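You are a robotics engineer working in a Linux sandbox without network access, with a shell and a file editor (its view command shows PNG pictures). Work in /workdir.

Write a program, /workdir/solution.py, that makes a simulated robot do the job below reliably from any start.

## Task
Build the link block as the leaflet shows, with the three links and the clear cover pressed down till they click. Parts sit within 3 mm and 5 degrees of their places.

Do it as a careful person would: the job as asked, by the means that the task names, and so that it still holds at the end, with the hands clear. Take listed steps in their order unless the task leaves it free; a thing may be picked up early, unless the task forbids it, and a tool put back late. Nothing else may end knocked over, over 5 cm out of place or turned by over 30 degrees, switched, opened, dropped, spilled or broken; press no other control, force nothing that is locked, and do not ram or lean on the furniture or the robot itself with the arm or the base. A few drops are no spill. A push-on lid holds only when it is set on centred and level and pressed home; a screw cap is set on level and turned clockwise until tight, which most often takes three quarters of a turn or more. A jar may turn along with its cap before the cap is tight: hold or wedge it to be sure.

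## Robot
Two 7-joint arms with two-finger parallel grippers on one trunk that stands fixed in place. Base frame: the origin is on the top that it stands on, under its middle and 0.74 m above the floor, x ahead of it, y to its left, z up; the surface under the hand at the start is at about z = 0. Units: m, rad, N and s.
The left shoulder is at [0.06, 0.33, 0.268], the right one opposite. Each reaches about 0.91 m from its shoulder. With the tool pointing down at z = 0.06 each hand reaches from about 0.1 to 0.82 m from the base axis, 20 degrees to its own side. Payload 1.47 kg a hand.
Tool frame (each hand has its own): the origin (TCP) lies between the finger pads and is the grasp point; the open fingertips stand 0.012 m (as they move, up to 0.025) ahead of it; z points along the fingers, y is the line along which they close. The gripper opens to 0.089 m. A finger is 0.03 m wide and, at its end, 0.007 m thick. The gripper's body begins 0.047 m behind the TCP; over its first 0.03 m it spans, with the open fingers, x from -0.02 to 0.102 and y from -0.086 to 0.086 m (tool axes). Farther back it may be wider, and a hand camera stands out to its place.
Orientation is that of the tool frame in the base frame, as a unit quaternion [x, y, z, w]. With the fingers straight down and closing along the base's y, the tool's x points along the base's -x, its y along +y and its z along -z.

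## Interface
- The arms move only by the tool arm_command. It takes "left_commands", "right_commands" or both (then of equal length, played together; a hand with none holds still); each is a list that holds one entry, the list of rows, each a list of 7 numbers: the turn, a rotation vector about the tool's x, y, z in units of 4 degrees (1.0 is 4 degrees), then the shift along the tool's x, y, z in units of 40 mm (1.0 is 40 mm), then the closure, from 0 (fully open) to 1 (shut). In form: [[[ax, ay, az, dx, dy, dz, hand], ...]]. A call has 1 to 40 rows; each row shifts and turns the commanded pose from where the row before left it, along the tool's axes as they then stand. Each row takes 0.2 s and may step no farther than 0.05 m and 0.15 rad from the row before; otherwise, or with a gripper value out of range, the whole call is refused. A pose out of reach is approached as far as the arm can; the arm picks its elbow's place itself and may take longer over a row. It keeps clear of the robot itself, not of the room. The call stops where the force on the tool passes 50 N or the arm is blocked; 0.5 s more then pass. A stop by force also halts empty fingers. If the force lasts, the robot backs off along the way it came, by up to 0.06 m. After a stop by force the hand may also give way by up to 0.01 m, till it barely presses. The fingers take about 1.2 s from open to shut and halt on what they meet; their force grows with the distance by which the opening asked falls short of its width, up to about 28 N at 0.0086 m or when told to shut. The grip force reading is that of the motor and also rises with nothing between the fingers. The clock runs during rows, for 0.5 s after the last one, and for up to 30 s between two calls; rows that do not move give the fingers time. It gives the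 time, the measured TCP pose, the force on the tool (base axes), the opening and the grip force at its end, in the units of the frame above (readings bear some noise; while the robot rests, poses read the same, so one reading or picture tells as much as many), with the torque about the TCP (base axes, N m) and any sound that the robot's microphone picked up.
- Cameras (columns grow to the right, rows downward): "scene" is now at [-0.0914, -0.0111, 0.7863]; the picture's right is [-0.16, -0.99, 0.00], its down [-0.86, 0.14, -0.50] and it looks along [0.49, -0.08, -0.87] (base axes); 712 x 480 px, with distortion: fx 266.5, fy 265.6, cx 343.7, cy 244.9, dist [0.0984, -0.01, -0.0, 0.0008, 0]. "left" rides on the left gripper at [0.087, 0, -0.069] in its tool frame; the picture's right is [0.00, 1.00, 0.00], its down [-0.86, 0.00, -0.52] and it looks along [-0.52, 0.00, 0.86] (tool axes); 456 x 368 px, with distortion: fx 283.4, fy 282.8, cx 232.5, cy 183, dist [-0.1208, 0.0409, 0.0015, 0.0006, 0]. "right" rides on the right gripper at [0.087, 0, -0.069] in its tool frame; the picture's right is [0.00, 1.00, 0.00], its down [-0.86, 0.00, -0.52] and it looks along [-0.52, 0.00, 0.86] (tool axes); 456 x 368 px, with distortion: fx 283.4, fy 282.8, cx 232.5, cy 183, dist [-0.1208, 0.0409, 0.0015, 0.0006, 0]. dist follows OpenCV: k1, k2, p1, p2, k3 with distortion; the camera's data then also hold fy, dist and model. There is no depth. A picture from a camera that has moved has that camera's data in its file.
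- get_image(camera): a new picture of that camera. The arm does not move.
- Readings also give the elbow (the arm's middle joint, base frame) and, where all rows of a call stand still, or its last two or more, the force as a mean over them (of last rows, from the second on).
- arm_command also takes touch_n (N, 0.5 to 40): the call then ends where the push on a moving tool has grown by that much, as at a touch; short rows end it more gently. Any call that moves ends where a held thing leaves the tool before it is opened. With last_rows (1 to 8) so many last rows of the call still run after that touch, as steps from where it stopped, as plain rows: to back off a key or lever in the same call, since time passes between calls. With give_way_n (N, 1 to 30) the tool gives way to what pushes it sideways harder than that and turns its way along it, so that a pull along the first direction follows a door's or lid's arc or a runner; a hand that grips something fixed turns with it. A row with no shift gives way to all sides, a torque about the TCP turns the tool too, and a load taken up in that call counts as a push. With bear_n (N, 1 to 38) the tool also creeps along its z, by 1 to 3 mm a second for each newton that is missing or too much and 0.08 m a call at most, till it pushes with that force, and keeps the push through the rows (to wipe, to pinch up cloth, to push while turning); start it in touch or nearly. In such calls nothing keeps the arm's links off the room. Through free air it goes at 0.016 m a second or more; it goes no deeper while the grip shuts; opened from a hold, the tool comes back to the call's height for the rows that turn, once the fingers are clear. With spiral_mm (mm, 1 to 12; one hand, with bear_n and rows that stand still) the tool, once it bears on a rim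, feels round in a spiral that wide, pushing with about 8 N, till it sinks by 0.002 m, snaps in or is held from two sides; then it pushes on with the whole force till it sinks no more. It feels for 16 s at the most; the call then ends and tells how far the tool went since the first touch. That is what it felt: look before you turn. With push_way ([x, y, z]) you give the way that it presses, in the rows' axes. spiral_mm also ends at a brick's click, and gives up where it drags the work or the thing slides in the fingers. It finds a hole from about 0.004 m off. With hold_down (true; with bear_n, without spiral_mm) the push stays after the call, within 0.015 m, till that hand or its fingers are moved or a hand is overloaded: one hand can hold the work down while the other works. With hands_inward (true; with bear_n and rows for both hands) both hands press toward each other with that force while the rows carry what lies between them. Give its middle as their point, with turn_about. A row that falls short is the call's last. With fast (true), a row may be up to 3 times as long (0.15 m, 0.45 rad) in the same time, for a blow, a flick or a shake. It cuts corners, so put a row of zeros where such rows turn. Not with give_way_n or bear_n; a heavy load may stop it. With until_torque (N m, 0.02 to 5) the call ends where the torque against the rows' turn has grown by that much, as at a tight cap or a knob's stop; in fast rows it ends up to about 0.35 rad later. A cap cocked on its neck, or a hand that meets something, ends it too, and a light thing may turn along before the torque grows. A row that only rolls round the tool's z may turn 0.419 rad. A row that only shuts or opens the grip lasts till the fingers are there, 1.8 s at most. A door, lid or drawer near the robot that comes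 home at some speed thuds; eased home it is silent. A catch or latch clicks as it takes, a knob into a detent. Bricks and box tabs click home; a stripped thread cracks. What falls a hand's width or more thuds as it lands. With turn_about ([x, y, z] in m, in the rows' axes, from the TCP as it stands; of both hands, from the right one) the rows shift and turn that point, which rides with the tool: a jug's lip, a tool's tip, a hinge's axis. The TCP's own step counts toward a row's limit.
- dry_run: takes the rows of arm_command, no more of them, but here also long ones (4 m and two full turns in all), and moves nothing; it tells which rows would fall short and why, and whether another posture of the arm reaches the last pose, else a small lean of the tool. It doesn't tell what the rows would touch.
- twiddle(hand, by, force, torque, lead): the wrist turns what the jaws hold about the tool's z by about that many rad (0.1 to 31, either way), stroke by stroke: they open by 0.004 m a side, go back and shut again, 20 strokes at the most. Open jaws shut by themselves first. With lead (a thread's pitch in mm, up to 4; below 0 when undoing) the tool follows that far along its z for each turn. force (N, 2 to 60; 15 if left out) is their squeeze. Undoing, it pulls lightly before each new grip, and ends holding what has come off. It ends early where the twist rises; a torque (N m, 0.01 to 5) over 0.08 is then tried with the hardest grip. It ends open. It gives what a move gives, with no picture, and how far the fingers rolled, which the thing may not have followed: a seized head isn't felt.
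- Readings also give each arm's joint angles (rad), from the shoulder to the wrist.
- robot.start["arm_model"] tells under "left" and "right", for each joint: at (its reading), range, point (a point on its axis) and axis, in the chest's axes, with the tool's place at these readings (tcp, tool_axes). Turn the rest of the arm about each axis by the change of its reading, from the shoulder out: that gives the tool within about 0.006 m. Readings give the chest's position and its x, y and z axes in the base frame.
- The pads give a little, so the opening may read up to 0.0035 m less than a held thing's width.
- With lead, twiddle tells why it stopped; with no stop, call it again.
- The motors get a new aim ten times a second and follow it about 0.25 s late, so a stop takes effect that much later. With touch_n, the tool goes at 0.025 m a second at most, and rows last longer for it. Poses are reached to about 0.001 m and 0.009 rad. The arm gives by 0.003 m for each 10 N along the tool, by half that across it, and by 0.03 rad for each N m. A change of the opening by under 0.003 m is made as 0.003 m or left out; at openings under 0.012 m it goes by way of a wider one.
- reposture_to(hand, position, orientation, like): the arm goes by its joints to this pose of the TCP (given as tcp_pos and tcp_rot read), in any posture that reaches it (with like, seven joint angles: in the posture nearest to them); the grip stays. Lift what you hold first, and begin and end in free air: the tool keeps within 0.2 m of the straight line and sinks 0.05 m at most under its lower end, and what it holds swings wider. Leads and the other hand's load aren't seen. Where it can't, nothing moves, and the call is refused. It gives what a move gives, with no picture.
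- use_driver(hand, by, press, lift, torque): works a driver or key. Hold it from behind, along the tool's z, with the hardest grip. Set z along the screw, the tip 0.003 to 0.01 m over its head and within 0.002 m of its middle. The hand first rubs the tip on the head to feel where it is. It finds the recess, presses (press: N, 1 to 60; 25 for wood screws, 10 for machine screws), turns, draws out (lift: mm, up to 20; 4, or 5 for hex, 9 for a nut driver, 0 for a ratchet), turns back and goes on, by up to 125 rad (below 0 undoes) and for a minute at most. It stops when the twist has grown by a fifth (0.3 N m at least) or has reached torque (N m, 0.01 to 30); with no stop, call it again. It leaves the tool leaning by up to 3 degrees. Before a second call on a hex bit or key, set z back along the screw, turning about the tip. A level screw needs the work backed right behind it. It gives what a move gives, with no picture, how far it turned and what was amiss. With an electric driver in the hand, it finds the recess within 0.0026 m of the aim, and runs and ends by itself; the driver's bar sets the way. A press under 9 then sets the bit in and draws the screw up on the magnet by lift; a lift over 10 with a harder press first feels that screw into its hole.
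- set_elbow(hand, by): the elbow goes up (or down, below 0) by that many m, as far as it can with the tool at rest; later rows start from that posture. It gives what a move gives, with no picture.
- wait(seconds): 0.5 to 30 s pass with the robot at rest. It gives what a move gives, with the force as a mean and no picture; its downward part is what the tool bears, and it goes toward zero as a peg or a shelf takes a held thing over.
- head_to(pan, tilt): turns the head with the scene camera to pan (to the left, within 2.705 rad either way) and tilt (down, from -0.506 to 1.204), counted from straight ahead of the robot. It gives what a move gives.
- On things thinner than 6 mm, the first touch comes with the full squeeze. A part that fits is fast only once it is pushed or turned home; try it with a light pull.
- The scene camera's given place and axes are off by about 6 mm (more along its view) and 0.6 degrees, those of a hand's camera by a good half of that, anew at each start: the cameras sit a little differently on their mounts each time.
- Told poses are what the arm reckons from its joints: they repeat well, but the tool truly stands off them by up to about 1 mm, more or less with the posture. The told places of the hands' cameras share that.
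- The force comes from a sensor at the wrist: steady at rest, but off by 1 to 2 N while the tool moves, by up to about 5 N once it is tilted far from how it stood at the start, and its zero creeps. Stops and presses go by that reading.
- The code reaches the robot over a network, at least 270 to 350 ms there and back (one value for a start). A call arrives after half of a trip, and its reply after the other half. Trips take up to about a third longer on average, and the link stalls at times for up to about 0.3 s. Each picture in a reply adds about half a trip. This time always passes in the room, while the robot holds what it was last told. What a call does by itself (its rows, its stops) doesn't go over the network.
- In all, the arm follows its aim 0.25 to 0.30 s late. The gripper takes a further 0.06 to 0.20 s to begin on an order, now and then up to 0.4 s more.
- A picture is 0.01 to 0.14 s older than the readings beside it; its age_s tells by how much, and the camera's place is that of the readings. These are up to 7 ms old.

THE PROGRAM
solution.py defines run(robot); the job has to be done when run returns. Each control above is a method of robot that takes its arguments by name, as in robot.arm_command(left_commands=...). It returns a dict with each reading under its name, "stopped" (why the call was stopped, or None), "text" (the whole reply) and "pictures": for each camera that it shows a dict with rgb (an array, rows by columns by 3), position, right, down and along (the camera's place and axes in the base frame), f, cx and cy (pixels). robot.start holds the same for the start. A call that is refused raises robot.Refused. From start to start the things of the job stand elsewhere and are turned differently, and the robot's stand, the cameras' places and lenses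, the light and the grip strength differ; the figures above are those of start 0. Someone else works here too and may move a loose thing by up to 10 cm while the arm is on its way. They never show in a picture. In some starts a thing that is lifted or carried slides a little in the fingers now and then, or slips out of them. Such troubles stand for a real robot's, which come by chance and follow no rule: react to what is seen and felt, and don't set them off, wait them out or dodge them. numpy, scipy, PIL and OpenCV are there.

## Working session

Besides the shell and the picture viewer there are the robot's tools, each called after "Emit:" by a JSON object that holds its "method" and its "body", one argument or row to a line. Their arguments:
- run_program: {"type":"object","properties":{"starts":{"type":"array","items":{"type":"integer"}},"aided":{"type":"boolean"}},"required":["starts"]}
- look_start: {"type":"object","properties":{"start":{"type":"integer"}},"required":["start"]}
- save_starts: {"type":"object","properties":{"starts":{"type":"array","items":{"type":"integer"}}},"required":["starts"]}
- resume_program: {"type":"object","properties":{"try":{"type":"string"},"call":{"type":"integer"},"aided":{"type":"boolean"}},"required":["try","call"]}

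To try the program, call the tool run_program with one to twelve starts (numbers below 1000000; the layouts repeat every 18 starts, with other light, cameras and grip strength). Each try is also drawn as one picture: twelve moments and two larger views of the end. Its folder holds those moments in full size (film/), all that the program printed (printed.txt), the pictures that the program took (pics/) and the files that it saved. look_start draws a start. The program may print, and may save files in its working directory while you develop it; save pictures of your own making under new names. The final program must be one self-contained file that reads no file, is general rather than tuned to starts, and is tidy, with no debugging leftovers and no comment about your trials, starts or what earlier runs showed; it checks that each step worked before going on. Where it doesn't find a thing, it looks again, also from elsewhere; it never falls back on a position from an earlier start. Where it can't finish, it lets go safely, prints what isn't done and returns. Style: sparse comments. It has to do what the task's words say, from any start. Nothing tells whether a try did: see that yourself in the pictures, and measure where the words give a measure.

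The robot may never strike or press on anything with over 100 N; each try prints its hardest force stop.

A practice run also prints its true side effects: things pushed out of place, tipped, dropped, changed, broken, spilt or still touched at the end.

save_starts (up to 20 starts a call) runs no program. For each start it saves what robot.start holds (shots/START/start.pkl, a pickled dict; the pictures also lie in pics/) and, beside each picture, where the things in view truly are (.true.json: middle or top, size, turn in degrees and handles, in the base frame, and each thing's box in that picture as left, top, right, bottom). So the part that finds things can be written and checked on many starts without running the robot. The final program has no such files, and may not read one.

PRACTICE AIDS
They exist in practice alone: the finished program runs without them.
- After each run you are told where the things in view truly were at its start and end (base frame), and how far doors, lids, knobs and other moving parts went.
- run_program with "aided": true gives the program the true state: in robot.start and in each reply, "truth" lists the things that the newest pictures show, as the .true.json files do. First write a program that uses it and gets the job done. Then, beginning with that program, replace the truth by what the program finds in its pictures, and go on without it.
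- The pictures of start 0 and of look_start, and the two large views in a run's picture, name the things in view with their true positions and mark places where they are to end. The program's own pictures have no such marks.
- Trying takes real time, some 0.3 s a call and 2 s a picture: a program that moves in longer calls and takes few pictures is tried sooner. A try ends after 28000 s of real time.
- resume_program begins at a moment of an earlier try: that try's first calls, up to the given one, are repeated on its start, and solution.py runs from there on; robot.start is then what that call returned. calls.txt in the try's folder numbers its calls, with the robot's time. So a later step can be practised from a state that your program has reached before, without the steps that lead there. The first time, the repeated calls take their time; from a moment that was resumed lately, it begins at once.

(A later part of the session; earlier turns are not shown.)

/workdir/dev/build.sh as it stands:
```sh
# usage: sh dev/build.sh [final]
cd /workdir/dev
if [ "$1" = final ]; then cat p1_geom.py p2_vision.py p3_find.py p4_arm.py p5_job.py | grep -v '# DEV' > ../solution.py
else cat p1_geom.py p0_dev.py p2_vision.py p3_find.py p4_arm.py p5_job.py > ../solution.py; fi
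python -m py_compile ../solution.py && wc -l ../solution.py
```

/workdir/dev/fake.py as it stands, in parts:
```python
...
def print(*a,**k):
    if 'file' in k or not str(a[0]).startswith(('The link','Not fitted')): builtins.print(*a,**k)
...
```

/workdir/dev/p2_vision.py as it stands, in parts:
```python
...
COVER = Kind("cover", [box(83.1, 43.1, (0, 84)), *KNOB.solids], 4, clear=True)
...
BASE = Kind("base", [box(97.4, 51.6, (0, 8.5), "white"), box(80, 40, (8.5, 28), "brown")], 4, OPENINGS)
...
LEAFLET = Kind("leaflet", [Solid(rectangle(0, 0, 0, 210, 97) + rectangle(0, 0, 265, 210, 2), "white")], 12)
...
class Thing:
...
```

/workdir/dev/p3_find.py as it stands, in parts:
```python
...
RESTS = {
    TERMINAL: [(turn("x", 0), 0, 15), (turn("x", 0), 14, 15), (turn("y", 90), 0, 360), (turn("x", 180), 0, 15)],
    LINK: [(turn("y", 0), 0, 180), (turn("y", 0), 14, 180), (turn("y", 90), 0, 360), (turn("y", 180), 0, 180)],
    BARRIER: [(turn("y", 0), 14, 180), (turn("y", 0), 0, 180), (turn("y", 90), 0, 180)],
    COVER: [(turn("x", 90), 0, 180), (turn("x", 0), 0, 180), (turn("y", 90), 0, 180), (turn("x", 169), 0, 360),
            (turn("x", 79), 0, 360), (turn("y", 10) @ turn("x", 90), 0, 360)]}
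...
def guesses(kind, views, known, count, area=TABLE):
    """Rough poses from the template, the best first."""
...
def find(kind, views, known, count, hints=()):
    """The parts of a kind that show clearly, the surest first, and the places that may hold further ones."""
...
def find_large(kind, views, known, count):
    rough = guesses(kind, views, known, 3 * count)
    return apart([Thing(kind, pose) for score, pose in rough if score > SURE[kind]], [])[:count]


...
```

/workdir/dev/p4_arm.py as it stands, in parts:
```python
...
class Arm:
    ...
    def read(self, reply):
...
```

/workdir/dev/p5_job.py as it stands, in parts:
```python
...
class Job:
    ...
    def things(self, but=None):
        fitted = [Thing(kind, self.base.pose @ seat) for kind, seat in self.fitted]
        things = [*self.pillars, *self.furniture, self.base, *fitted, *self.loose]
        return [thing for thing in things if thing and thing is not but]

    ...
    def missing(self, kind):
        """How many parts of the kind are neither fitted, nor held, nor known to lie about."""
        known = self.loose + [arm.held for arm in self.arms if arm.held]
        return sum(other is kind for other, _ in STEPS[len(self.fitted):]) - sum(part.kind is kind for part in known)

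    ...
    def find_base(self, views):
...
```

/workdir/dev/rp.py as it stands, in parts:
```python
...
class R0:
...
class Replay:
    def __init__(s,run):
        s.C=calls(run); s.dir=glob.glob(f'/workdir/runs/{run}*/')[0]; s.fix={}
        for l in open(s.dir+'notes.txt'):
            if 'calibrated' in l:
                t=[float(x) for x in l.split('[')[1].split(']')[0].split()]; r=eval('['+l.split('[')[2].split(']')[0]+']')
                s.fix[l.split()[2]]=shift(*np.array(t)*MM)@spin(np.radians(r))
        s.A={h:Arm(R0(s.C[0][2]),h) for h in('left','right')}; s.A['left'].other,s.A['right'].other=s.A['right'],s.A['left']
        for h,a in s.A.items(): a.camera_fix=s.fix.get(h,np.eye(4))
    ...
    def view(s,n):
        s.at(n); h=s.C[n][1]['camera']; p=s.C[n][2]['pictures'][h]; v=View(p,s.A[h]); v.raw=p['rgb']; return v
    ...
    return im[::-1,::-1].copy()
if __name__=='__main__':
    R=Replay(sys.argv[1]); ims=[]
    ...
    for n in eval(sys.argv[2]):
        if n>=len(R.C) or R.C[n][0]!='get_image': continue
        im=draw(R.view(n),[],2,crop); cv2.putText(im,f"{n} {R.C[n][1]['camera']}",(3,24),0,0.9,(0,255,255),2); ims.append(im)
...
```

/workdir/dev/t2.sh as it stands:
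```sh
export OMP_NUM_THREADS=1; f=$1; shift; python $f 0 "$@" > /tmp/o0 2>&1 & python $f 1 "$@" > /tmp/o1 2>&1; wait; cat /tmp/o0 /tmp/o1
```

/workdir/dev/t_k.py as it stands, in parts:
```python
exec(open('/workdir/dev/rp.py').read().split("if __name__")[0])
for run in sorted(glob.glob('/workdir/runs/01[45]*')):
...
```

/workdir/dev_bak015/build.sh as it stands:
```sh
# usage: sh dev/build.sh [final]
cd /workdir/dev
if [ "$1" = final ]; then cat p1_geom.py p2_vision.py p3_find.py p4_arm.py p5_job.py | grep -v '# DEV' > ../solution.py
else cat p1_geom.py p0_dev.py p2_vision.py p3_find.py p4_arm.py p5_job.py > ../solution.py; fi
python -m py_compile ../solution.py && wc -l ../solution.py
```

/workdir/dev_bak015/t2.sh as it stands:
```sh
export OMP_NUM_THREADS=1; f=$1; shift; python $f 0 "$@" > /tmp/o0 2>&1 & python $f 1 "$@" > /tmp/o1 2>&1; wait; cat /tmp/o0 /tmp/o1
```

```bash
cd /workdir && sh dev/build.sh && cat > dev/t_sv.py <<'EOF'
# replays the surveys of a run with the current vision code
exec(open('/workdir/dev/rp.py').read().split("if __name__")[0])
import re
def surveys(R):
    out=[]
    for l in open(R.dir+'notes.txt'):
        if ' large ' in l:
            n=int(l.split('/')[0]); ids=[i for i in range(n,0,-1) if R.C[i][0]=='get_image'][:10]
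            out.append(sorted(i for i in ids if i>n-34))
    return out
def replay_job(R):
    j=Job(R0(R.C[0][2])); j.arms=R.A['left'],R.A['right']; return j
if __name__=='__main__':
  for run in sys.argv[2].split(',')[int(sys.argv[1])::2]:
    R=Replay(run); ids=surveys(R)[0]; V=[R.view(i) for i in ids]; j=replay_job(R); j.calibrated=True
    t=time.time()
    lf=find_large(LEAFLET,V,j.pillars,1)
    j.base=Thing(BASE,guesses(BASE,V,j.pillars+lf,4)[0][1]); j.find_base(V)
    s=f'{run} base {time.time()-t:.0f}s'
    for kind in RESTS:
        t=time.time(); known=[x for x in j.things() if x.kind is not COVER]
        clear,faint=find(kind,V,known,j.missing(kind)); n=j.missing(kind); j.loose+=clear[:n]
        s+=f' | {kind.name[0]} {time.time()-t:.0f}s {len(clear)}/{n} '+' '.join('%.2f'%x.score for x in clear)
    print(s,'cloth',[int(v.cloth.sum()) for v in V],flush=True)
EOF
sh dev/t2.sh dev/t_sv.py 015_start55,015_start56,015_start58,015_start60,015_start61,015_start63,015_start64,015_start65,015_start67,015_start68 | grep -v '^  base'
```

```text
1811 ../solution.py
015_start55 base 1s | t 10s 6/6 1.54 1.53 1.51 1.50 1.49 1.48 | l 4s 3/3 1.48 1.45 1.25 | b 2s 2/2 1.63 1.62 | c 6s 1/1 1.58 cloth [0, 0, 0, 0, 0, 0, 10842, 8834, 0, 7545]
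015_start58 base 1s | t 10s 6/6 1.60 1.55 1.55 1.55 1.53 1.48 | l 3s 3/3 1.54 1.53 1.28 | b 2s 2/2 1.61 1.58 | c 5s 1/1 1.60 cloth [0, 0, 0, 0, 0, 0, 12124, 12937, 0, 12137]
015_start61 base 1s | t 11s 6/6 1.57 1.56 1.56 1.53 1.50 1.49 | l 4s 3/3 1.45 1.40 1.32 | b 2s 2/2 1.60 1.57 | c 5s 1/1 1.65 cloth [0, 0, 0, 0, 0, 0, 11940, 14474, 0, 12028]
015_start64 base 1s | t 10s 6/6 1.51 1.49 1.49 1.47 1.47 1.45 | l 4s 3/3 1.50 1.38 1.26 | b 2s 2/2 1.67 1.64 | c 5s 1/1 1.61 cloth [0, 0, 0, 0, 0, 0, 12575, 13562, 0, 12565]
015_start67 base 1s | t 10s 6/6 1.55 1.53 1.52 1.51 1.48 1.48 | l 4s 3/3 1.44 1.31 1.26 | b 1s 2/2 1.61 1.58 | c 5s 1/1 1.53 cloth [0, 0, 0, 0, 0, 0, 6796, 3046, 0, 5618]
015_start56 base 1s | t 10s 6/6 1.58 1.54 1.54 1.54 1.53 1.51 | l 4s 3/3 1.49 1.36 1.24 | b 2s 2/2 1.69 1.65 | c 5s 1/1 1.65 cloth [0, 0, 0, 0, 0, 0, 13788, 13823, 0, 11784]
015_start60 base 1s | t 9s 6/6 1.59 1.53 1.51 1.50 1.48 1.45 | l 3s 3/3 1.45 1.37 1.27 | b 2s 2/2 1.62 1.60 | c 5s 1/1 1.55 cloth [0, 0, 0, 0, 0, 0, 13185, 13560, 0, 10509]
015_start63 base 1s | t 9s 6/6 1.56 1.55 1.54 1.52 1.50 1.49 | l 4s 3/3 1.38 1.30 1.25 | b 2s 2/2 1.65 1.41 | c 6s 1/1 1.64 cloth [0, 0, 0, 0, 0, 0, 12274, 14732, 0, 12359]
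015_start65 base 1s | t 10s 6/6 1.60 1.58 1.57 1.57 1.56 1.54 | l 4s 3/3 1.55 1.36 1.33 | b 2s 2/2 1.63 1.56 | c 5s 1/1 1.62 cloth [0, 0, 0, 0, 0, 0, 13952, 13914, 0, 10173]
015_start68 base 1s | t 11s 6/6 1.55 1.53 1.53 1.52 1.50 1.50 | l 4s 3/3 1.51 1.50 1.34 | b 2s 2/2 1.63 1.59 | c 5s 1/1 1.73 cloth [0, 0, 0, 0, 0, 0, 11337, 14278, 0, 11275]
```

```bash
cd /workdir && for s in 56 58 63 64 67; do echo == $s; grep -n -E "TROUBLE|examin|close|survey" runs/015_start$s/notes.txt | cut -c1-260 | head -12; done
```

```text
== 56
6:39/98 survey [('t', 1.58, [194.0, 440.0, 25.0], 0), ('t', 1.55, [394.0, 238.0, 25.0], 0), ('t', 1.54, [286.0, 157.0, 25.0], 0), ('t', 1.54, [168.0, 298.0, 25.0], 0), ('t', 1.54, [212.0, 302.0, 29.0], 0), ('t', 1.52, [169.0, 226.0, 25.0], 0), ('l', 1.49, [389
27:78/190 TROUBLE the left hand did not get where it should: stopped in row 1 (left hand): the held thing left the tool; the commanded pose is now the measured one
30:102/244 survey [('t', 1.57, [168.0, 297.0, 25.0], 0), ('t', 1.54, [212.0, 301.0, 29.0], 0), ('t', 1.53, [194.0, 440.0, 25.0], 0), ('t', 1.21, [123.0, 237.0, 7.0], 90), ('l', 1.53, [389.0, 131.0, 7.0], 90), ('l', 1.32, [336.0, 301.0, 22.0], 0), ('l', 1.29, [
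42:123/305 TROUBLE the terminal is not seen in its seat
45:146/358 survey [('t', 1.54, [195.0, 440.0, 29.0], 0), ('t', 1.45, [168.0, 297.0, 25.0], 0), ('t', 1.41, [199.0, -26.0, 37.0], 0), ('t', 1.14, [123.0, 237.0, 7.0], 90), ('l', 1.47, [389.0, 132.0, 7.0], 90), ('l', 1.36, [335.0, 303.0, 22.0], 0), ('l', 1.25, [
100:263/606 TROUBLE the left hand did not get where it should: stopped in row 7 (left hand): the held thing left the tool; the commanded pose is now the measured one
103:286/660 survey [('l', 1.38, [449.0, 62.0, 15.0], 90), ('b', 1.68, [258.0, -289.0, 41.0], 0), ('b', 1.66, [243.0, -200.0, 41.0], 0), ('c', 1.63, [357.0, -192.0, 62.0], 91)]
104:286/660 TROUBLE no link is seen that can be taken
107:312/727 survey [('l', 1.43, [449.0, 62.0, 16.0], 87), ('b', 1.66, [258.0, -289.0, 41.0], 0), ('b', 1.63, [243.0, -200.0, 41.0], 0), ('c', 1.61, [357.0, -192.0, 62.0], 90)]
108:312/727 TROUBLE no link is seen that can be taken
111:334/789 survey [('l', 1.36, [449.0, 63.0, 17.0], 87), ('b', 1.63, [258.0, -289.0, 41.0], 0), ('b', 1.62, [243.0, -200.0, 41.0], 0), ('c', 1.62, [357.0, -192.0, 62.0], 91)]
112:334/789 TROUBLE no link is seen that can be taken
== 58
6:37/96 survey [('t', 1.6, [262.0, 300.0, 29.0], 0), ('t', 1.56, [443.0, 327.0, 25.0], 0), ('t', 1.55, [262.0, 375.0, 29.0], 0), ('t', 1.55, [340.0, 161.0, 25.0], 0), ('t', 1.53, [219.0, 272.0, 25.0], 0), ('t', 1.48, [217.0, 234.0, 25.0], 0), ('l', 1.54, [270.
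42:105/256 TROUBLE the left hand did not get where it should: stopped in row 1 (left hand): the held thing left the tool; the commanded pose is now the measured one
45:128/314 survey [('t', 1.51, [218.0, 235.0, 25.0], 0), ('t', 1.18, [216.0, 296.0, 7.0], 90), ('l', 1.51, [270.0, 480.0, 7.0], 90), ('l', 1.41, [409.0, 456.0, 7.0], 90), ('l', 1.28, [386.0, 224.0, 22.0], 0), ('b', 1.57, [314.0, -335.0, 41.0], 0), ('b', 1.57, 
49:137/346 TROUBLE the left hand did not get where it should: stopped in row 1 (left hand): the held thing left the tool; the commanded pose is now the measured one
52:160/389 survey [('t', 1.22, [216.0, 296.0, 7.0], 90), ('t', 1.22, [501.0, -639.0, 7.0], 90), ('l', 1.58, [269.0, 480.0, 7.0], 90), ('l', 1.52, [408.0, 457.0, 7.0], 90), ('l', 1.31, [386.0, 224.0, 22.0], 0), ('b', 1.57, [322.0, -245.0, 41.0], 0), ('b', 1.55,
55:163/417 TROUBLE the terminal is not where it was
58:186/472 survey [('t', 1.19, [217.0, 296.0, 7.0], 90), ('t', 1.12, [195.0, 261.0, 7.0], 90), ('l', 1.52, [270.0, 480.0, 7.0], 90), ('l', 1.52, [409.0, 457.0, 7.0], 90), ('l', 1.27, [386.0, 224.0, 22.0], 0), ('b', 1.61, [315.0, -335.0, 41.0], 0), ('b', 1.56, 
59:186/472 TROUBLE no terminal is seen that can be taken
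62:209/544 survey [('t', 1.16, [217.0, 296.0, 7.0], 90), ('t', 1.07, [196.0, 263.0, 7.0], 90), ('l', 1.51, [270.0, 480.0, 7.0], 90), ('l', 1.42, [409.0, 456.0, 7.0], 90), ('l', 1.28, [386.0, 224.0, 22.0], 0), ('b', 1.62, [321.0, -245.0, 41.0], 0), ('b', 1.58, 
63:209/544 TROUBLE no terminal is seen that can be taken
66:231/615 survey [('t', 1.22, [216.0, 296.0, 7.0], 90), ('t', 1.15, [195.0, 262.0, 7.0], 90), ('l', 1.57, [269.0, 480.0, 7.0], 90), ('l', 1.52, [408.0, 457.0, 7.0], 90), ('l', 1.33, [386.0, 224.0, 22.0], 0), ('b', 1.56, [322.0, -245.0, 41.0], 0), ('b', 1.55, 
67:231/615 TROUBLE no terminal is seen that can be taken
== 63
6:37/98 survey [('t', 1.56, [315.0, 175.0, 29.0], 0), ('t', 1.56, [192.0, 423.0, 25.0], 0), ('t', 1.53, [443.0, 285.0, 25.0], 0), ('t', 1.52, [261.0, 325.0, 29.0], 0), ('t', 1.5, [261.0, 250.0, 29.0], 0), ('t', 1.49, [218.0, 355.0, 25.0], 0), ('l', 1.39, [272.
34:93/228 TROUBLE the left hand did not get where it should: stopped in row 1 (left hand): the held thing left the tool; the commanded pose is now the measured one
37:117/293 survey [('t', 1.43, [192.0, 423.0, 25.0], 0), ('t', 1.19, [244.0, 313.0, 25.0], 90), ('t', 1.18, [201.0, 379.0, 7.0], 90), ('l', 1.41, [272.0, 429.0, 18.0], 180), ('l', 1.38, [384.0, 250.0, 22.0], 0), ('l', 1.37, [384.0, 325.0, 23.0], 1), ('b', 1.64
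47:136/350 TROUBLE the terminal is not seen in its seat
50:159/409 survey [('t', 1.53, [402.0, -52.0, 37.0], 0), ('t', 1.19, [201.0, 379.0, 7.0], 90), ('t', 1.16, [244.0, 314.0, 25.0], 90), ('l', 1.53, [272.0, 430.0, 18.0], 180), ('l', 1.34, [384.0, 250.0, 22.0], 0), ('l', 1.33, [384.0, 325.0, 22.0], 0), ('b', 1.62
67:199/514 TROUBLE no terminal is seen that can be taken
70:221/572 survey [('t', 1.24, [200.0, 379.0, 7.0], 90), ('l', 1.31, [219.0, 50.0, 18.0], 180), ('l', 1.3, [384.0, 250.0, 22.0], 0), ('l', 1.3, [384.0, 325.0, 22.0], 0), ('b', 1.64, [278.0, -266.0, 41.0], 0), ('b', 1.47, [284.0, -356.0, 41.0], 0), ('c', 1.66, 
71:221/572 TROUBLE no terminal is seen that can be taken
74:245/648 survey [('t', 1.21, [200.0, 379.0, 7.0], 90), ('l', 1.4, [219.0, 51.0, 18.0], 180), ('l', 1.38, [384.0, 250.0, 22.0], 0), ('l', 1.35, [384.0, 325.0, 22.0], 0), ('b', 1.63, [278.0, -266.0, 41.0], 0), ('b', 1.37, [284.0, -356.0, 41.0], 0), ('c', 1.67,
75:245/648 TROUBLE no terminal is seen that can be taken
78:268/718 survey [('t', 1.24, [200.0, 378.0, 7.0], 90), ('l', 1.34, [219.0, 50.0, 18.0], 180), ('l', 1.31, [384.0, 325.0, 22.0], 0), ('l', 1.31, [384.0, 250.0, 22.0], 0), ('b', 1.64, [277.0, -267.0, 41.0], 0), ('b', 1.49, [284.0, -356.0, 41.0], 0), ('c', 1.49
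79:268/718 TROUBLE no terminal is seen that can be taken
== 64
6:38/98 survey [('t', 1.51, [317.0, 226.0, 29.0], 0), ('t', 1.49, [219.0, 264.0, 25.0], 0), ('t', 1.49, [438.0, 160.0, 25.0], 0), ('t', 1.47, [317.0, 301.0, 29.0], 0), ('t', 1.47, [221.0, 374.0, 25.0], 0), ('t', 1.45, [236.0, 443.0, 25.0], 0), ('l', 1.5, [420.
49:120/273 TROUBLE the terminal is not seen in its seat
52:146/334 survey [('t', 1.42, [331.0, 4.0, 37.0], 0), ('t', 1.41, [220.0, 264.0, 25.0], 0), ('l', 1.48, [420.0, 453.0, 7.0], 90), ('l', 1.38, [255.0, 166.0, 18.0], 0), ('l', 1.29, [387.0, 226.0, 22.0], 0), ('b', 1.67, [298.0, -301.0, 41.0], 0), ('b', 1.59, [3
62:164/384 TROUBLE the terminal is not seen in its seat
65:186/443 survey [('t', 1.6, [364.0, -35.0, 37.0], 0), ('l', 1.51, [420.0, 453.0, 7.0], 90), ('l', 1.28, [387.0, 225.0, 22.0], 0), ('l', 1.25, [255.0, 166.0, 18.0], 0), ('b', 1.62, [299.0, -301.0, 41.0], 0), ('b', 1.61, [316.0, -212.0, 41.0], 0), ('c', 1.59, 
117:303/674 TROUBLE the right hand finds no clear way
134:319/676 TROUBLE the right hand finds no clear way
151:335/684 TROUBLE the right hand finds no clear way
193:386/733 survey []
198:389/733 TROUBLE the right hand finds no clear way
215:405/744 TROUBLE the right hand finds no clear way
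232:421/752 TROUBLE the right hand finds no clear way
== 67
6:38/88 survey [('t', 1.55, [211.0, 99.0, 29.0], 0), ('t', 1.53, [389.0, -21.0, 25.0], 0), ('t', 1.52, [391.0, 113.0, 25.0], 0), ('t', 1.51, [391.0, 150.0, 25.0], 0), ('t', 1.48, [168.0, -4.0, 25.0], 0), ('t', 1.48, [225.0, -45.0, 25.0], 0), ('l', 1.44, [384.0
11:49/140 TROUBLE the base does not show clearly
14:77/203 survey [('t', 1.55, [388.0, -20.0, 25.0], 0), ('t', 1.52, [211.0, 99.0, 29.0], 0), ('t', 1.52, [391.0, 150.0, 25.0], 0), ('t', 1.48, [391.0, 113.0, 25.0], 0), ('t', 1.32, [169.0, -4.0, 29.0], 0), ('l', 1.46, [384.0, 249.0, 7.0], 90), ('l', 1.3, [335.
38:125/311 TROUBLE the left hand did not get where it should: None
41:149/360 survey [('t', 1.57, [391.0, 113.0, 25.0], 0), ('t', 1.53, [389.0, -19.0, 25.0], 0), ('t', 1.53, [391.0, 150.0, 25.0], 0), ('t', 1.5, [152.0, -175.0, 37.0], 0), ('l', 1.46, [384.0, 248.0, 7.0], 90), ('l', 1.24, [335.0, 98.0, 22.0], 0), ('l', 1.22, [3
117:310/728 TROUBLE the barrier is not where it was
120:332/785 survey [('b', 1.58, [259.0, -414.0, 42.0], 2), ('b', 1.28, [365.0, -203.0, 2.0], 90), ('c', 1.52, [383.0, -531.0, 61.0], 90)]
129:347/826 TROUBLE the barrier is not seen in its seat
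132:372/885 survey [('b', 1.39, [220.0, -127.0, 49.0], 0), ('b', 1.32, [364.0, -202.0, 8.0], 96), ('c', 1.54, [384.0, -531.0, 61.0], 90)]
136:381/911 TROUBLE the fingers did not close right on the barrier
139:405/964 survey [('b', 1.47, [375.0, -198.0, 2.0], 90), ('c', 1.58, [383.0, -532.0, 61.0], 90)]
161:458/1084 TROUBLE the right hand finds no clear way
```

Emit:
{"method": "run_program", "body": {
  "starts": [56,58,63,64,67,74]
}}

```text
start 56: the program ran to its end; ended at 939 s after 390 calls; force stops 0; side effects: none; picture: runs/017_start56/film.png
truly, at the start (base frame, m): link block base middle [0.245, 0.006, 0.014], turned -167.0 degrees; large fork terminal middle [0.169, 0.225, 0.025], turned -60.0 degrees; large fork terminal middle [0.212, 0.3, 0.029], turned 21.0 degrees; large fork terminal middle [0.286, 0.156, 0.025], turned -28.0 degrees; large fork terminal middle [0.194, 0.438, 0.025], turned 11.0 degrees; large fork terminal middle [0.394, 0.236, 0.025], turned 173.0 degrees; large fork terminal middle [0.168, 0.296, 0.025], turned -89.0 degrees; blue barrier middle [0.242, -0.201, 0.041], turned -80.0 degrees; blue barrier middle [0.258, -0.29, 0.041], turned -80.0 degrees; copper link middle [0.389, 0.13, 0.007], turned 116.0 degrees; copper link middle [0.336, 0.3, 0.022], turned -90.0 degrees; copper link middle [0.336, 0.225, 0.022], turned -90.0 degrees; clear cover middle [0.356, -0.193, 0.062], turned -94.0 degrees; link block leaflet middle [0.555, -0.05, 0.133], turned -91.0 degrees; black parts board middle [0.28, 0.3, 0.009], turned -90.0 degrees; black parts board middle [0.301, -0.238, 0.009], turned -80.0 degrees
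truly, at the end (base frame, m): link block base middle [0.245, 0.006, 0.014], turned -167.0 degrees; large fork terminal middle [0.199, -0.027, 0.037], turned -77.0 degrees; large fork terminal middle [0.29, 0.039, 0.037], turned -77.0 degrees; large fork terminal middle [0.3, -0.003, 0.037], turned -76.0 degrees; large fork terminal middle [0.239, 0.027, 0.037], turned -77.0 degrees; large fork terminal middle [0.25, -0.015, 0.037], turned 103.0 degrees; large fork terminal middle [0.189, 0.015, 0.037], turned -76.0 degrees; blue barrier middle [0.219, 0.001, 0.049], turned -166.0 degrees; blue barrier middle [0.271, 0.012, 0.049], turned -167.0 degrees; copper link middle [0.194, -0.006, 0.066], turned 13.0 degrees; copper link middle [0.295, 0.018, 0.066], turned -167.0 degrees; copper link middle [0.245, 0.006, 0.066], turned -167.0 degrees; clear cover middle [0.245, 0.006, 0.061], turned -167.0 degrees; duster middle [0.271, -0.534, 0.017], its own corners [[0.335, -0.604, 0.001], [0.371, -0.527, 0.009], [0.181, -0.489, 0.001], [0.21, -0.626, 0.001]], 27% lying open; black parts board middle [0.278, 0.301, 0.009], turned -90.0 degrees
terminal: the left hand did not get where it should: stopped in row 1 (left hand): the held thing left the tool; the commanded pose is now the measured one
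barrier: the right hand did not get where it should: stopped in row 7 (right hand): the held thing left the tool; the commanded pose is now the measured one
The link block is built.

start 58: the program ran to its end; ended at 633 s after 295 calls; force stops 0; side effects: none; picture: runs/017_start58/film.png
truly, at the start (base frame, m): link block base middle [0.369, 0.011, 0.014], turned -66.0 degrees; large fork terminal middle [0.262, 0.375, 0.029], turned 20.0 degrees; large fork terminal middle [0.262, 0.3, 0.029], turned 21.0 degrees; large fork terminal middle [0.443, 0.327, 0.025], turned 14.0 degrees; large fork terminal middle [0.219, 0.272, 0.025], turned -79.0 degrees; large fork terminal middle [0.217, 0.235, 0.025], turned -132.0 degrees; large fork terminal middle [0.34, 0.161, 0.025], turned -109.0 degrees; blue barrier middle [0.322, -0.245, 0.041], turned -94.0 degrees; blue barrier middle [0.316, -0.335, 0.041], turned -94.0 degrees; copper link middle [0.408, 0.457, 0.007], turned -84.0 degrees; copper link middle [0.27, 0.48, 0.007], turned 112.0 degrees; copper link middle [0.386, 0.225, 0.022], turned -90.0 degrees; clear cover middle [0.457, -0.389, 0.062], turned -25.0 degrees; link block leaflet middle [0.596, -0.022, 0.133], turned -91.0 degrees; black parts board middle [0.371, -0.295, 0.009], turned -94.0 degrees; black parts board middle [0.33, 0.3, 0.009], turned -90.0 degrees
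truly, at the end (base frame, m): link block base middle [0.369, 0.011, 0.014], turned -66.0 degrees; large fork terminal middle [0.41, -0.027, 0.037], turned 24.0 degrees; large fork terminal middle [0.328, 0.05, 0.037], turned 24.0 degrees; large fork terminal middle [0.389, 0.02, 0.037], turned 24.0 degrees; large fork terminal middle [0.349, 0.002, 0.037], turned -156.0 degrees; large fork terminal middle [0.37, -0.045, 0.037], turned -156.0 degrees; blue barrier middle [0.358, 0.035, 0.049], turned -66.0 degrees; blue barrier middle [0.379, -0.012, 0.049], turned -66.0 degrees; copper link middle [0.39, -0.036, 0.066], turned 114.0 degrees; copper link middle [0.369, 0.011, 0.066], turned 114.0 degrees; copper link middle [0.348, 0.059, 0.066], turned -66.0 degrees; clear cover middle [0.369, 0.011, 0.061], turned 114.0 degrees; duster middle [0.321, -0.534, 0.017], its own corners [[0.387, -0.604, 0.001], [0.421, -0.527, 0.009], [0.231, -0.489, 0.001], [0.26, -0.626, 0.001]], 27% lying open; black parts board middle [0.329, 0.301, 0.009], turned -90.0 degrees; black parts board middle [0.371, -0.295, 0.009], turned -94.0 degrees
The link block is built.

start 63: the program ran to its end; ended at 849 s after 375 calls; force stops 0; side effects: none; picture: runs/017_start63/film.png
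truly, at the start (base frame, m): link block base middle [0.351, -0.029, 0.014], turned 133.0 degrees; large fork terminal middle [0.262, 0.325, 0.029], turned 20.0 degrees; large fork terminal middle [0.262, 0.25, 0.029], turned 21.0 degrees; large fork terminal middle [0.193, 0.423, 0.025], turned 30.0 degrees; large fork terminal middle [0.219, 0.355, 0.025], turned 146.0 degrees; large fork terminal middle [0.444, 0.285, 0.025], turned 147.0 degrees; large fork terminal middle [0.316, 0.175, 0.029], turned -132.0 degrees; blue barrier middle [0.278, -0.268, 0.041], turned -86.0 degrees; blue barrier middle [0.284, -0.358, 0.041], turned -86.0 degrees; copper link middle [0.386, 0.326, 0.022], turned -90.0 degrees; copper link middle [0.386, 0.251, 0.022], turned -90.0 degrees; copper link middle [0.273, 0.43, 0.018], turned -77.0 degrees; clear cover middle [0.331, -0.428, 0.062], turned 2.0 degrees; link block leaflet middle [0.622, -0.123, 0.133], turned -92.0 degrees; black parts board middle [0.33, 0.25, 0.009], turned -90.0 degrees; black parts board middle [0.333, -0.31, 0.009], turned -86.0 degrees
truly, at the end (base frame, m): link block base middle [0.351, -0.029, 0.014], turned 133.0 degrees; large fork terminal middle [0.403, -0.053, 0.037], turned 42.0 degrees; large fork terminal middle [0.3, -0.006, 0.037], turned 43.0 degrees; large fork terminal middle [0.332, 0.024, 0.037], turned -137.0 degrees; large fork terminal middle [0.335, -0.044, 0.037], turned -137.0 degrees; large fork terminal middle [0.37, -0.083, 0.037], turned -137.0 degrees; blue barrier middle [0.369, -0.048, 0.049], turned 133.0 degrees; blue barrier middle [0.334, -0.01, 0.049], turned 133.0 degrees; copper link middle [0.387, -0.068, 0.066], turned -48.0 degrees; copper link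 middle [0.351, -0.029, 0.066], turned -47.0 degrees; copper link middle [0.316, 0.009, 0.066], turned 133.0 degrees; clear cover middle [0.351, -0.029, 0.061], turned 133.0 degrees; duster middle [0.321, -0.584, 0.017], its own corners [[0.385, -0.654, 0.001], [0.421, -0.577, 0.009], [0.23, -0.539, 0.001], [0.259, -0.676, 0.001]], 27% lying open; black parts board middle [0.332, -0.31, 0.009], turned -86.0 degrees; black parts board middle [0.328, 0.25, 0.009], turned -90.0 degrees
barrier: the right hand did not get where it should: stopped in row 4 (right hand): the held thing left the tool; the commanded pose is now the measured one
The link block is built.

start 64: the program ran to its end; ended at 617 s after 288 calls; force stops 0; side effects: none; picture: runs/017_start64/film.png
truly, at the start (base frame, m): link block base middle [0.347, 0.018, 0.014], turned -49.0 degrees; large fork terminal middle [0.235, 0.442, 0.025], turned 155.0 degrees; large fork terminal middle [0.437, 0.159, 0.025], turned 2.0 degrees; large fork terminal middle [0.218, 0.263, 0.025], turned 36.0 degrees; large fork terminal middle [0.219, 0.373, 0.025], turned 168.0 degrees; large fork terminal middle [0.316, 0.3, 0.029], turned 109.0 degrees; large fork terminal middle [0.316, 0.225, 0.029], turned -132.0 degrees; blue barrier middle [0.315, -0.213, 0.041], turned -101.0 degrees; blue barrier middle [0.298, -0.302, 0.041], turned -101.0 degrees; copper link middle [0.418, 0.452, 0.007], turned 88.0 degrees; copper link middle [0.254, 0.166, 0.018], turned -95.0 degrees; copper link middle [0.386, 0.225, 0.022], turned -90.0 degrees; clear cover middle [0.442, -0.314, 0.062], turned 143.0 degrees; link block leaflet middle [0.612, 0.024, 0.133], turned -87.0 degrees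; black parts board middle [0.33, 0.3, 0.009], turned -90.0 degrees; black parts board middle [0.357, -0.268, 0.009], turned -101.0 degrees
truly, at the end (base frame, m): link block base middle [0.347, 0.018, 0.014], turned -49.0 degrees; large fork terminal middle [0.296, 0.043, 0.037], turned -139.0 degrees; large fork terminal middle [0.363, 0.033, 0.037], turned 41.0 degrees; large fork terminal middle [0.364, -0.035, 0.037], turned 42.0 degrees; large fork terminal middle [0.33, 0.004, 0.037], turned -139.0 degrees; large fork terminal middle [0.397, -0.006, 0.037], turned 41.0 degrees; large fork terminal middle [0.329, 0.072, 0.037], turned -139.0 degrees; blue barrier middle [0.33, 0.038, 0.049], turned 131.0 degrees; blue barrier middle [0.364, -0.001, 0.049], turned 131.0 degrees; copper link middle [0.381, -0.021, 0.066], turned -49.0 degrees; copper link middle [0.347, 0.018, 0.066], turned -49.0 degrees; copper link middle [0.312, 0.057, 0.066], turned -49.0 degrees; clear cover middle [0.347, 0.018, 0.061], turned -49.0 degrees; duster middle [0.321, -0.533, 0.016], its own corners [[0.385, -0.603, 0.001], [0.421, -0.527, 0.009], [0.233, -0.489, 0.001], [0.26, -0.626, 0.001]], 28% lying open; black parts board middle [0.329, 0.301, 0.009], turned -90.0 degrees; black parts board middle [0.357, -0.268, 0.009], turned -101.0 degrees
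The link block is built.

start 67: the program ran to its end; ended at 1561 s after 663 calls; force stops 0; side effects: none; picture: runs/017_start67/film.png
truly, at the start (base frame, m): link block base middle [0.273, -0.194, 0.014], turned -156.0 degrees; large fork terminal middle [0.169, -0.004, 0.025], turned 64.0 degrees; large fork terminal middle [0.212, 0.1, 0.029], turned 21.0 degrees; large fork terminal middle [0.226, -0.044, 0.025], turned 72.0 degrees; large fork terminal middle [0.392, 0.151, 0.025], turned -11.0 degrees; large fork terminal middle [0.392, 0.113, 0.025], turned 94.0 degrees; large fork terminal middle [0.389, -0.02, 0.025], turned 63.0 degrees; blue barrier middle [0.258, -0.417, 0.041], turned -91.0 degrees; blue barrier middle [0.258, -0.507, 0.041], turned -91.0 degrees; copper link middle [0.336, 0.176, 0.022], turned -90.0 degrees; copper link middle [0.336, 0.1, 0.022], turned -90.0 degrees; copper link middle [0.384, 0.25, 0.007], turned 86.0 degrees; clear cover middle [0.384, -0.533, 0.062], turned 111.0 degrees; link block leaflet middle [0.549, -0.195, 0.133], turned -94.0 degrees; black parts board middle [0.31, -0.463, 0.009], turned -91.0 degrees; black parts board middle [0.28, 0.1, 0.009], turned -90.0 degrees
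truly, at the end (base frame, m): link block base middle [0.273, -0.194, 0.014], turned -156.0 degrees; large fork terminal middle [0.282, -0.214, 0.037], turned 114.0 degrees; large fork terminal middle [0.235, -0.236, 0.037], turned 114.0 degrees; large fork terminal middle [0.33, -0.193, 0.037], turned 115.0 degrees; large fork terminal middle [0.264, -0.174, 0.037], turned -66.0 degrees; large fork terminal middle [0.217, -0.195, 0.037], turned 115.0 degrees; large fork terminal middle [0.312, -0.153, 0.037], turned 114.0 degrees; blue barrier middle [0.249, -0.206, 0.049], turned 24.0 degrees; blue barrier middle [0.297, -0.183, 0.049], turned -156.0 degrees; copper link middle [0.273, -0.194, 0.066], turned 24.0 degrees; copper link middle [0.226, -0.215, 0.066], turned 24.0 degrees; copper link middle [0.321, -0.173, 0.066], turned 24.0 degrees; clear cover middle [0.273, -0.194, 0.061], turned -156.0 degrees; black parts board middle [0.31, -0.462, 0.009], turned -91.0 degrees; duster middle [0.271, -0.734, 0.017], its own corners [[0.335, -0.804, 0.001], [0.371, -0.727, 0.009], [0.181, -0.689, 0.001], [0.21, -0.826, 0.001]], 27% lying open; door lever middle [0.722, 0.612, 0.281], turned to -0.0 degrees (shut 0.0, open 40.0)
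truly, parts that move: door lever turns from 0 (shut) to 40 (open) degrees: -0 at the start, -0 to -0 on the way, -0 at the end
link: the left arm was stopped: stopped (left hand): the held thing left the tool; the commanded pose is now the measured one
link: the left hand did not get where it should: stopped in row 2 (left hand): the held thing left the tool; the commanded pose is now the measured one
link: a finger met something beside the link
barrier: the right hand did not get where it should: stopped in row 36 (right hand): the held thing left the tool; the commanded pose is now the measured one
barrier: the right arm was stopped: stopped (right hand): the held thing left the tool; the commanded pose is now the measured one
barrier: the right hand did not get where it should: stopped in row 6 (right hand): the held thing left the tool; the commanded pose is now the measured one
barrier: the fingers did not close right on the barrier
barrier: the left hand did not get where it should: stopped in row 26 (left hand): the held thing left the tool; the commanded pose is now the measured one
The link block is built.

start 74: the program ran to its end; ended at 770 s after 328 calls; force stops 0; side effects: none; picture: runs/017_start74/film.png
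truly, at the start (base frame, m): link block base middle [0.245, 0.006, 0.014], turned -167.0 degrees; large fork terminal middle [0.169, 0.225, 0.025], turned -60.0 degrees; large fork terminal middle [0.212, 0.3, 0.029], turned 21.0 degrees; large fork terminal middle [0.286, 0.156, 0.025], turned -28.0 degrees; large fork terminal middle [0.194, 0.438, 0.025], turned 11.0 degrees; large fork terminal middle [0.394, 0.236, 0.025], turned 172.0 degrees; large fork terminal middle [0.168, 0.296, 0.025], turned -89.0 degrees; blue barrier middle [0.242, -0.201, 0.041], turned -80.0 degrees; blue barrier middle [0.258, -0.29, 0.041], turned -80.0 degrees; copper link middle [0.389, 0.13, 0.007], turned 116.0 degrees; copper link middle [0.336, 0.299, 0.022], turned -90.0 degrees; copper link middle [0.336, 0.224, 0.022], turned -90.0 degrees; clear cover middle [0.356, -0.193, 0.062], turned -94.0 degrees; black parts board middle [0.28, 0.3, 0.009], turned -90.0 degrees; link block leaflet middle [0.555, -0.05, 0.133], turned -91.0 degrees; black parts board middle [0.301, -0.238, 0.009], turned -80.0 degrees
truly, at the end (base frame, m): link block base middle [0.245, 0.006, 0.014], turned -167.0 degrees; large fork terminal middle [0.29, 0.039, 0.037], turned -77.0 degrees; large fork terminal middle [0.239, 0.027, 0.037], turned -77.0 degrees; large fork terminal middle [0.3, -0.003, 0.037], turned -76.0 degrees; large fork terminal middle [0.199, -0.027, 0.037], turned -76.0 degrees; large fork terminal middle [0.25, -0.016, 0.037], turned 103.0 degrees; large fork terminal middle [0.189, 0.015, 0.037], turned -76.0 degrees; blue barrier middle [0.219, -0.001, 0.049], turned -167.0 degrees; blue barrier middle [0.27, 0.011, 0.049], turned -167.0 degrees; copper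 link middle [0.194, -0.006, 0.066], turned 13.0 degrees; copper link middle [0.295, 0.018, 0.066], turned -167.0 degrees; copper link middle [0.245, 0.006, 0.066], turned 13.0 degrees; clear cover middle [0.245, 0.006, 0.061], turned -167.0 degrees; duster middle [0.271, -0.534, 0.017], its own corners [[0.335, -0.604, 0.001], [0.371, -0.527, 0.009], [0.18, -0.489, 0.001], [0.209, -0.626, 0.001]], 27% lying open; black parts board middle [0.278, 0.302, 0.009], turned -90.0 degrees
terminal: the base is not where it was
The link block is built.
```

```bash
cd /workdir; cp -r dev dev_bak017; for s in 56 74; do echo == $s; awk '/take cover|examined cover/{f=1} f' runs/017_start$s/notes.txt | cut -c1-200; done; grep -h -E "swing" runs/017*/notes.txt
```

```text
== 56
318/737   examined cover 3 1.46 ('(-0.2 -0.4 -0.7|-0.5 0.5 0.3)', [356.0, -193.0, 61.0], [-0.0, -1.0, -0.0])
318/737 drag left [ 356.4 -192.9  129.3] [ 356.4 -152.9  129.3] [0.0, 0.0, -1.0]
345/826   base (0.0 -0.8 0.0|0.0 0.0 -0.1) 0.66
345/826 survey [('c?', np.float64(1.61), [357.0, -167.0, 62.0], 90)]
352/852   examined cover 3 1.37 ('(0.7 0.6 -0.2|-0.3 0.3 0.0)', [358.0, -166.0, 62.0], [-0.0, -1.0, -0.0])
352/852 take cover left T27+/45 [ 358. -166.   62.]
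355/862   part (-0.0 0.2 0.0|-0.1 -0.0 0.0) 1.34
358/868   grip w 28.1 (-0.2 0.3 0.3|0.1 -0.0 0.1) [-0.1 -0.9  1.1]
360/869   swing (10.9 1.7 8.5|-1.4 8.4 -0.5) 0.67
360/869 set down left [279.1 297.9 134.4] [-0.03, 0.6, -0.8]
363/877   swing (4.9 -1.5 3.5|1.8 4.3 0.5) 0.5
363/877 set down left [277.  300.6 134.7] [0.0, 0.53, -0.85]
365/882   touch 1.2
373/899   examined cover 3 1.26 ('(-0.4 2.3 0.9|0.5 0.1 -0.5)', [278.0, 304.0, 71.0], [-0.0, 0.01, 1.0])
373/899 take cover left T27+ [278. 304.  71.]
376/907   part (0.0 0.1 0.0|0.1 -0.1 -0.0) 1.25
379/912   grip w 27.4 (0.2 0.3 0.1|0.0 0.0 0.2) [ 0.3 -0.5  0.5]
382/917   base (0.3 0.6 0.0|0.0 0.0 0.0) 0.53
384/924   above (-0.4 0.4 -0.9|0.3 0.0 -0.3)
385/926   touch 2.1 (0.0 -0.4 2.1|0.2 -0.0 0.0) [ 0.3 -1.2 -0.9]
386/928   press 0.6 [-7.3  5.  18.6] snap
== 74
251/559   examined cover 3 1.41 ('(-0.5 -0.9 -0.1|-0.6 0.3 -0.2)', [356.0, -193.0, 62.0], [-0.01, -1.0, -0.0])
251/559 drag left [ 355.6 -193.1  129.5] [ 355.6 -153.1  129.5] [0.0, 0.0, -1.0]
282/653   base (-0.4 0.5 0.0|0.0 0.0 -0.1) 0.7
282/653 survey [('c?', np.float64(1.7), [355.0, -170.0, 62.0], 90)]
289/680   examined cover 3 1.41 ('(-0.5 -0.7 0.4|-0.1 0.3 -0.1)', [355.0, -171.0, 62.0], [-0.0, -1.0, 0.0])
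289/680 take cover left T27+/45 [ 355. -171.   62.]
292/691   part (-0.1 -0.1 0.4|0.0 -0.1 -0.1) 1.36
295/697   grip w 28.1 (-0.4 0.4 0.1|0.1 -0.3 0.1) [ 0.  -1.2  0.4]
298/699   swing (27.0 -0.2 18.1|0.9 19.4 0.7) 0.69
298/699 set down left [275.7 302.4 134.9] [0.02, 0.43, -0.9]
301/707   swing (-0.1 2.3 -1.0|-2.0 0.1 -1.4) 0.68
301/707 set down left [278.2 303.2 134. ] [-0.02, 0.43, -0.9]
303/712   touch 3.2
311/729   examined cover 3 1.31 ('(1.0 0.4 1.9|-0.3 -0.4 -0.6)', [278.0, 304.0, 72.0], [0.01, -0.0, 1.0])
311/729 take cover left T27+ [278. 304.  72.]
314/737   part (0.1 -0.3 0.1|-0.2 -0.1 -0.1) 1.33
317/743   grip w 26.7 (-0.8 0.5 -0.2|-0.1 -0.2 -0.2) [-0.7 -0.4  0.9]
320/748   base (0.0 0.4 0.0|0.0 0.0 -0.1) 0.56
322/754   above (-0.9 -0.0 0.6|-0.3 -0.3 0.2)
323/757   touch 2.8 (-0.2 -0.7 2.8|-0.0 0.3 -0.3) [-1.2 -1.4 -0.5]
324/759   press 1.5 [-8.7  5.3 19. ] snap
360/869   swing (10.9 1.7 8.5|-1.4 8.4 -0.5) 0.67
363/877   swing (4.9 -1.5 3.5|1.8 4.3 0.5) 0.5
266/567   swing (20.9 -1.1 16.5|0.8 16.0 1.0) 0.67
268/575   swing (8.1 3.5 7.1|-3.3 6.4 -1.6) 0.65
303/668   swing (-10.6 0.6 8.5|-0.5 -7.3 0.2) 0.53
307/675   swing (-2.4 -0.4 1.9|0.3 -3.0 -0.6) 0.44
259/547   swing (3.8 -1.3 3.8|0.9 2.7 0.5) 0.63
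261/554   swing (6.8 1.0 4.9|-0.1 5.5 -0.1) 0.57
627/1495   swing (-9.5 1.2 10.6|-0.1 -8.6 0.4) 0.46
629/1499   swing (-4.5 -1.0 5.6|0.4 -4.5 -0.6) 0.47
298/699   swing (27.0 -0.2 18.1|0.9 19.4 0.7) 0.69
301/707   swing (-0.1 2.3 -1.0|-2.0 0.1 -1.4) 0.68
```

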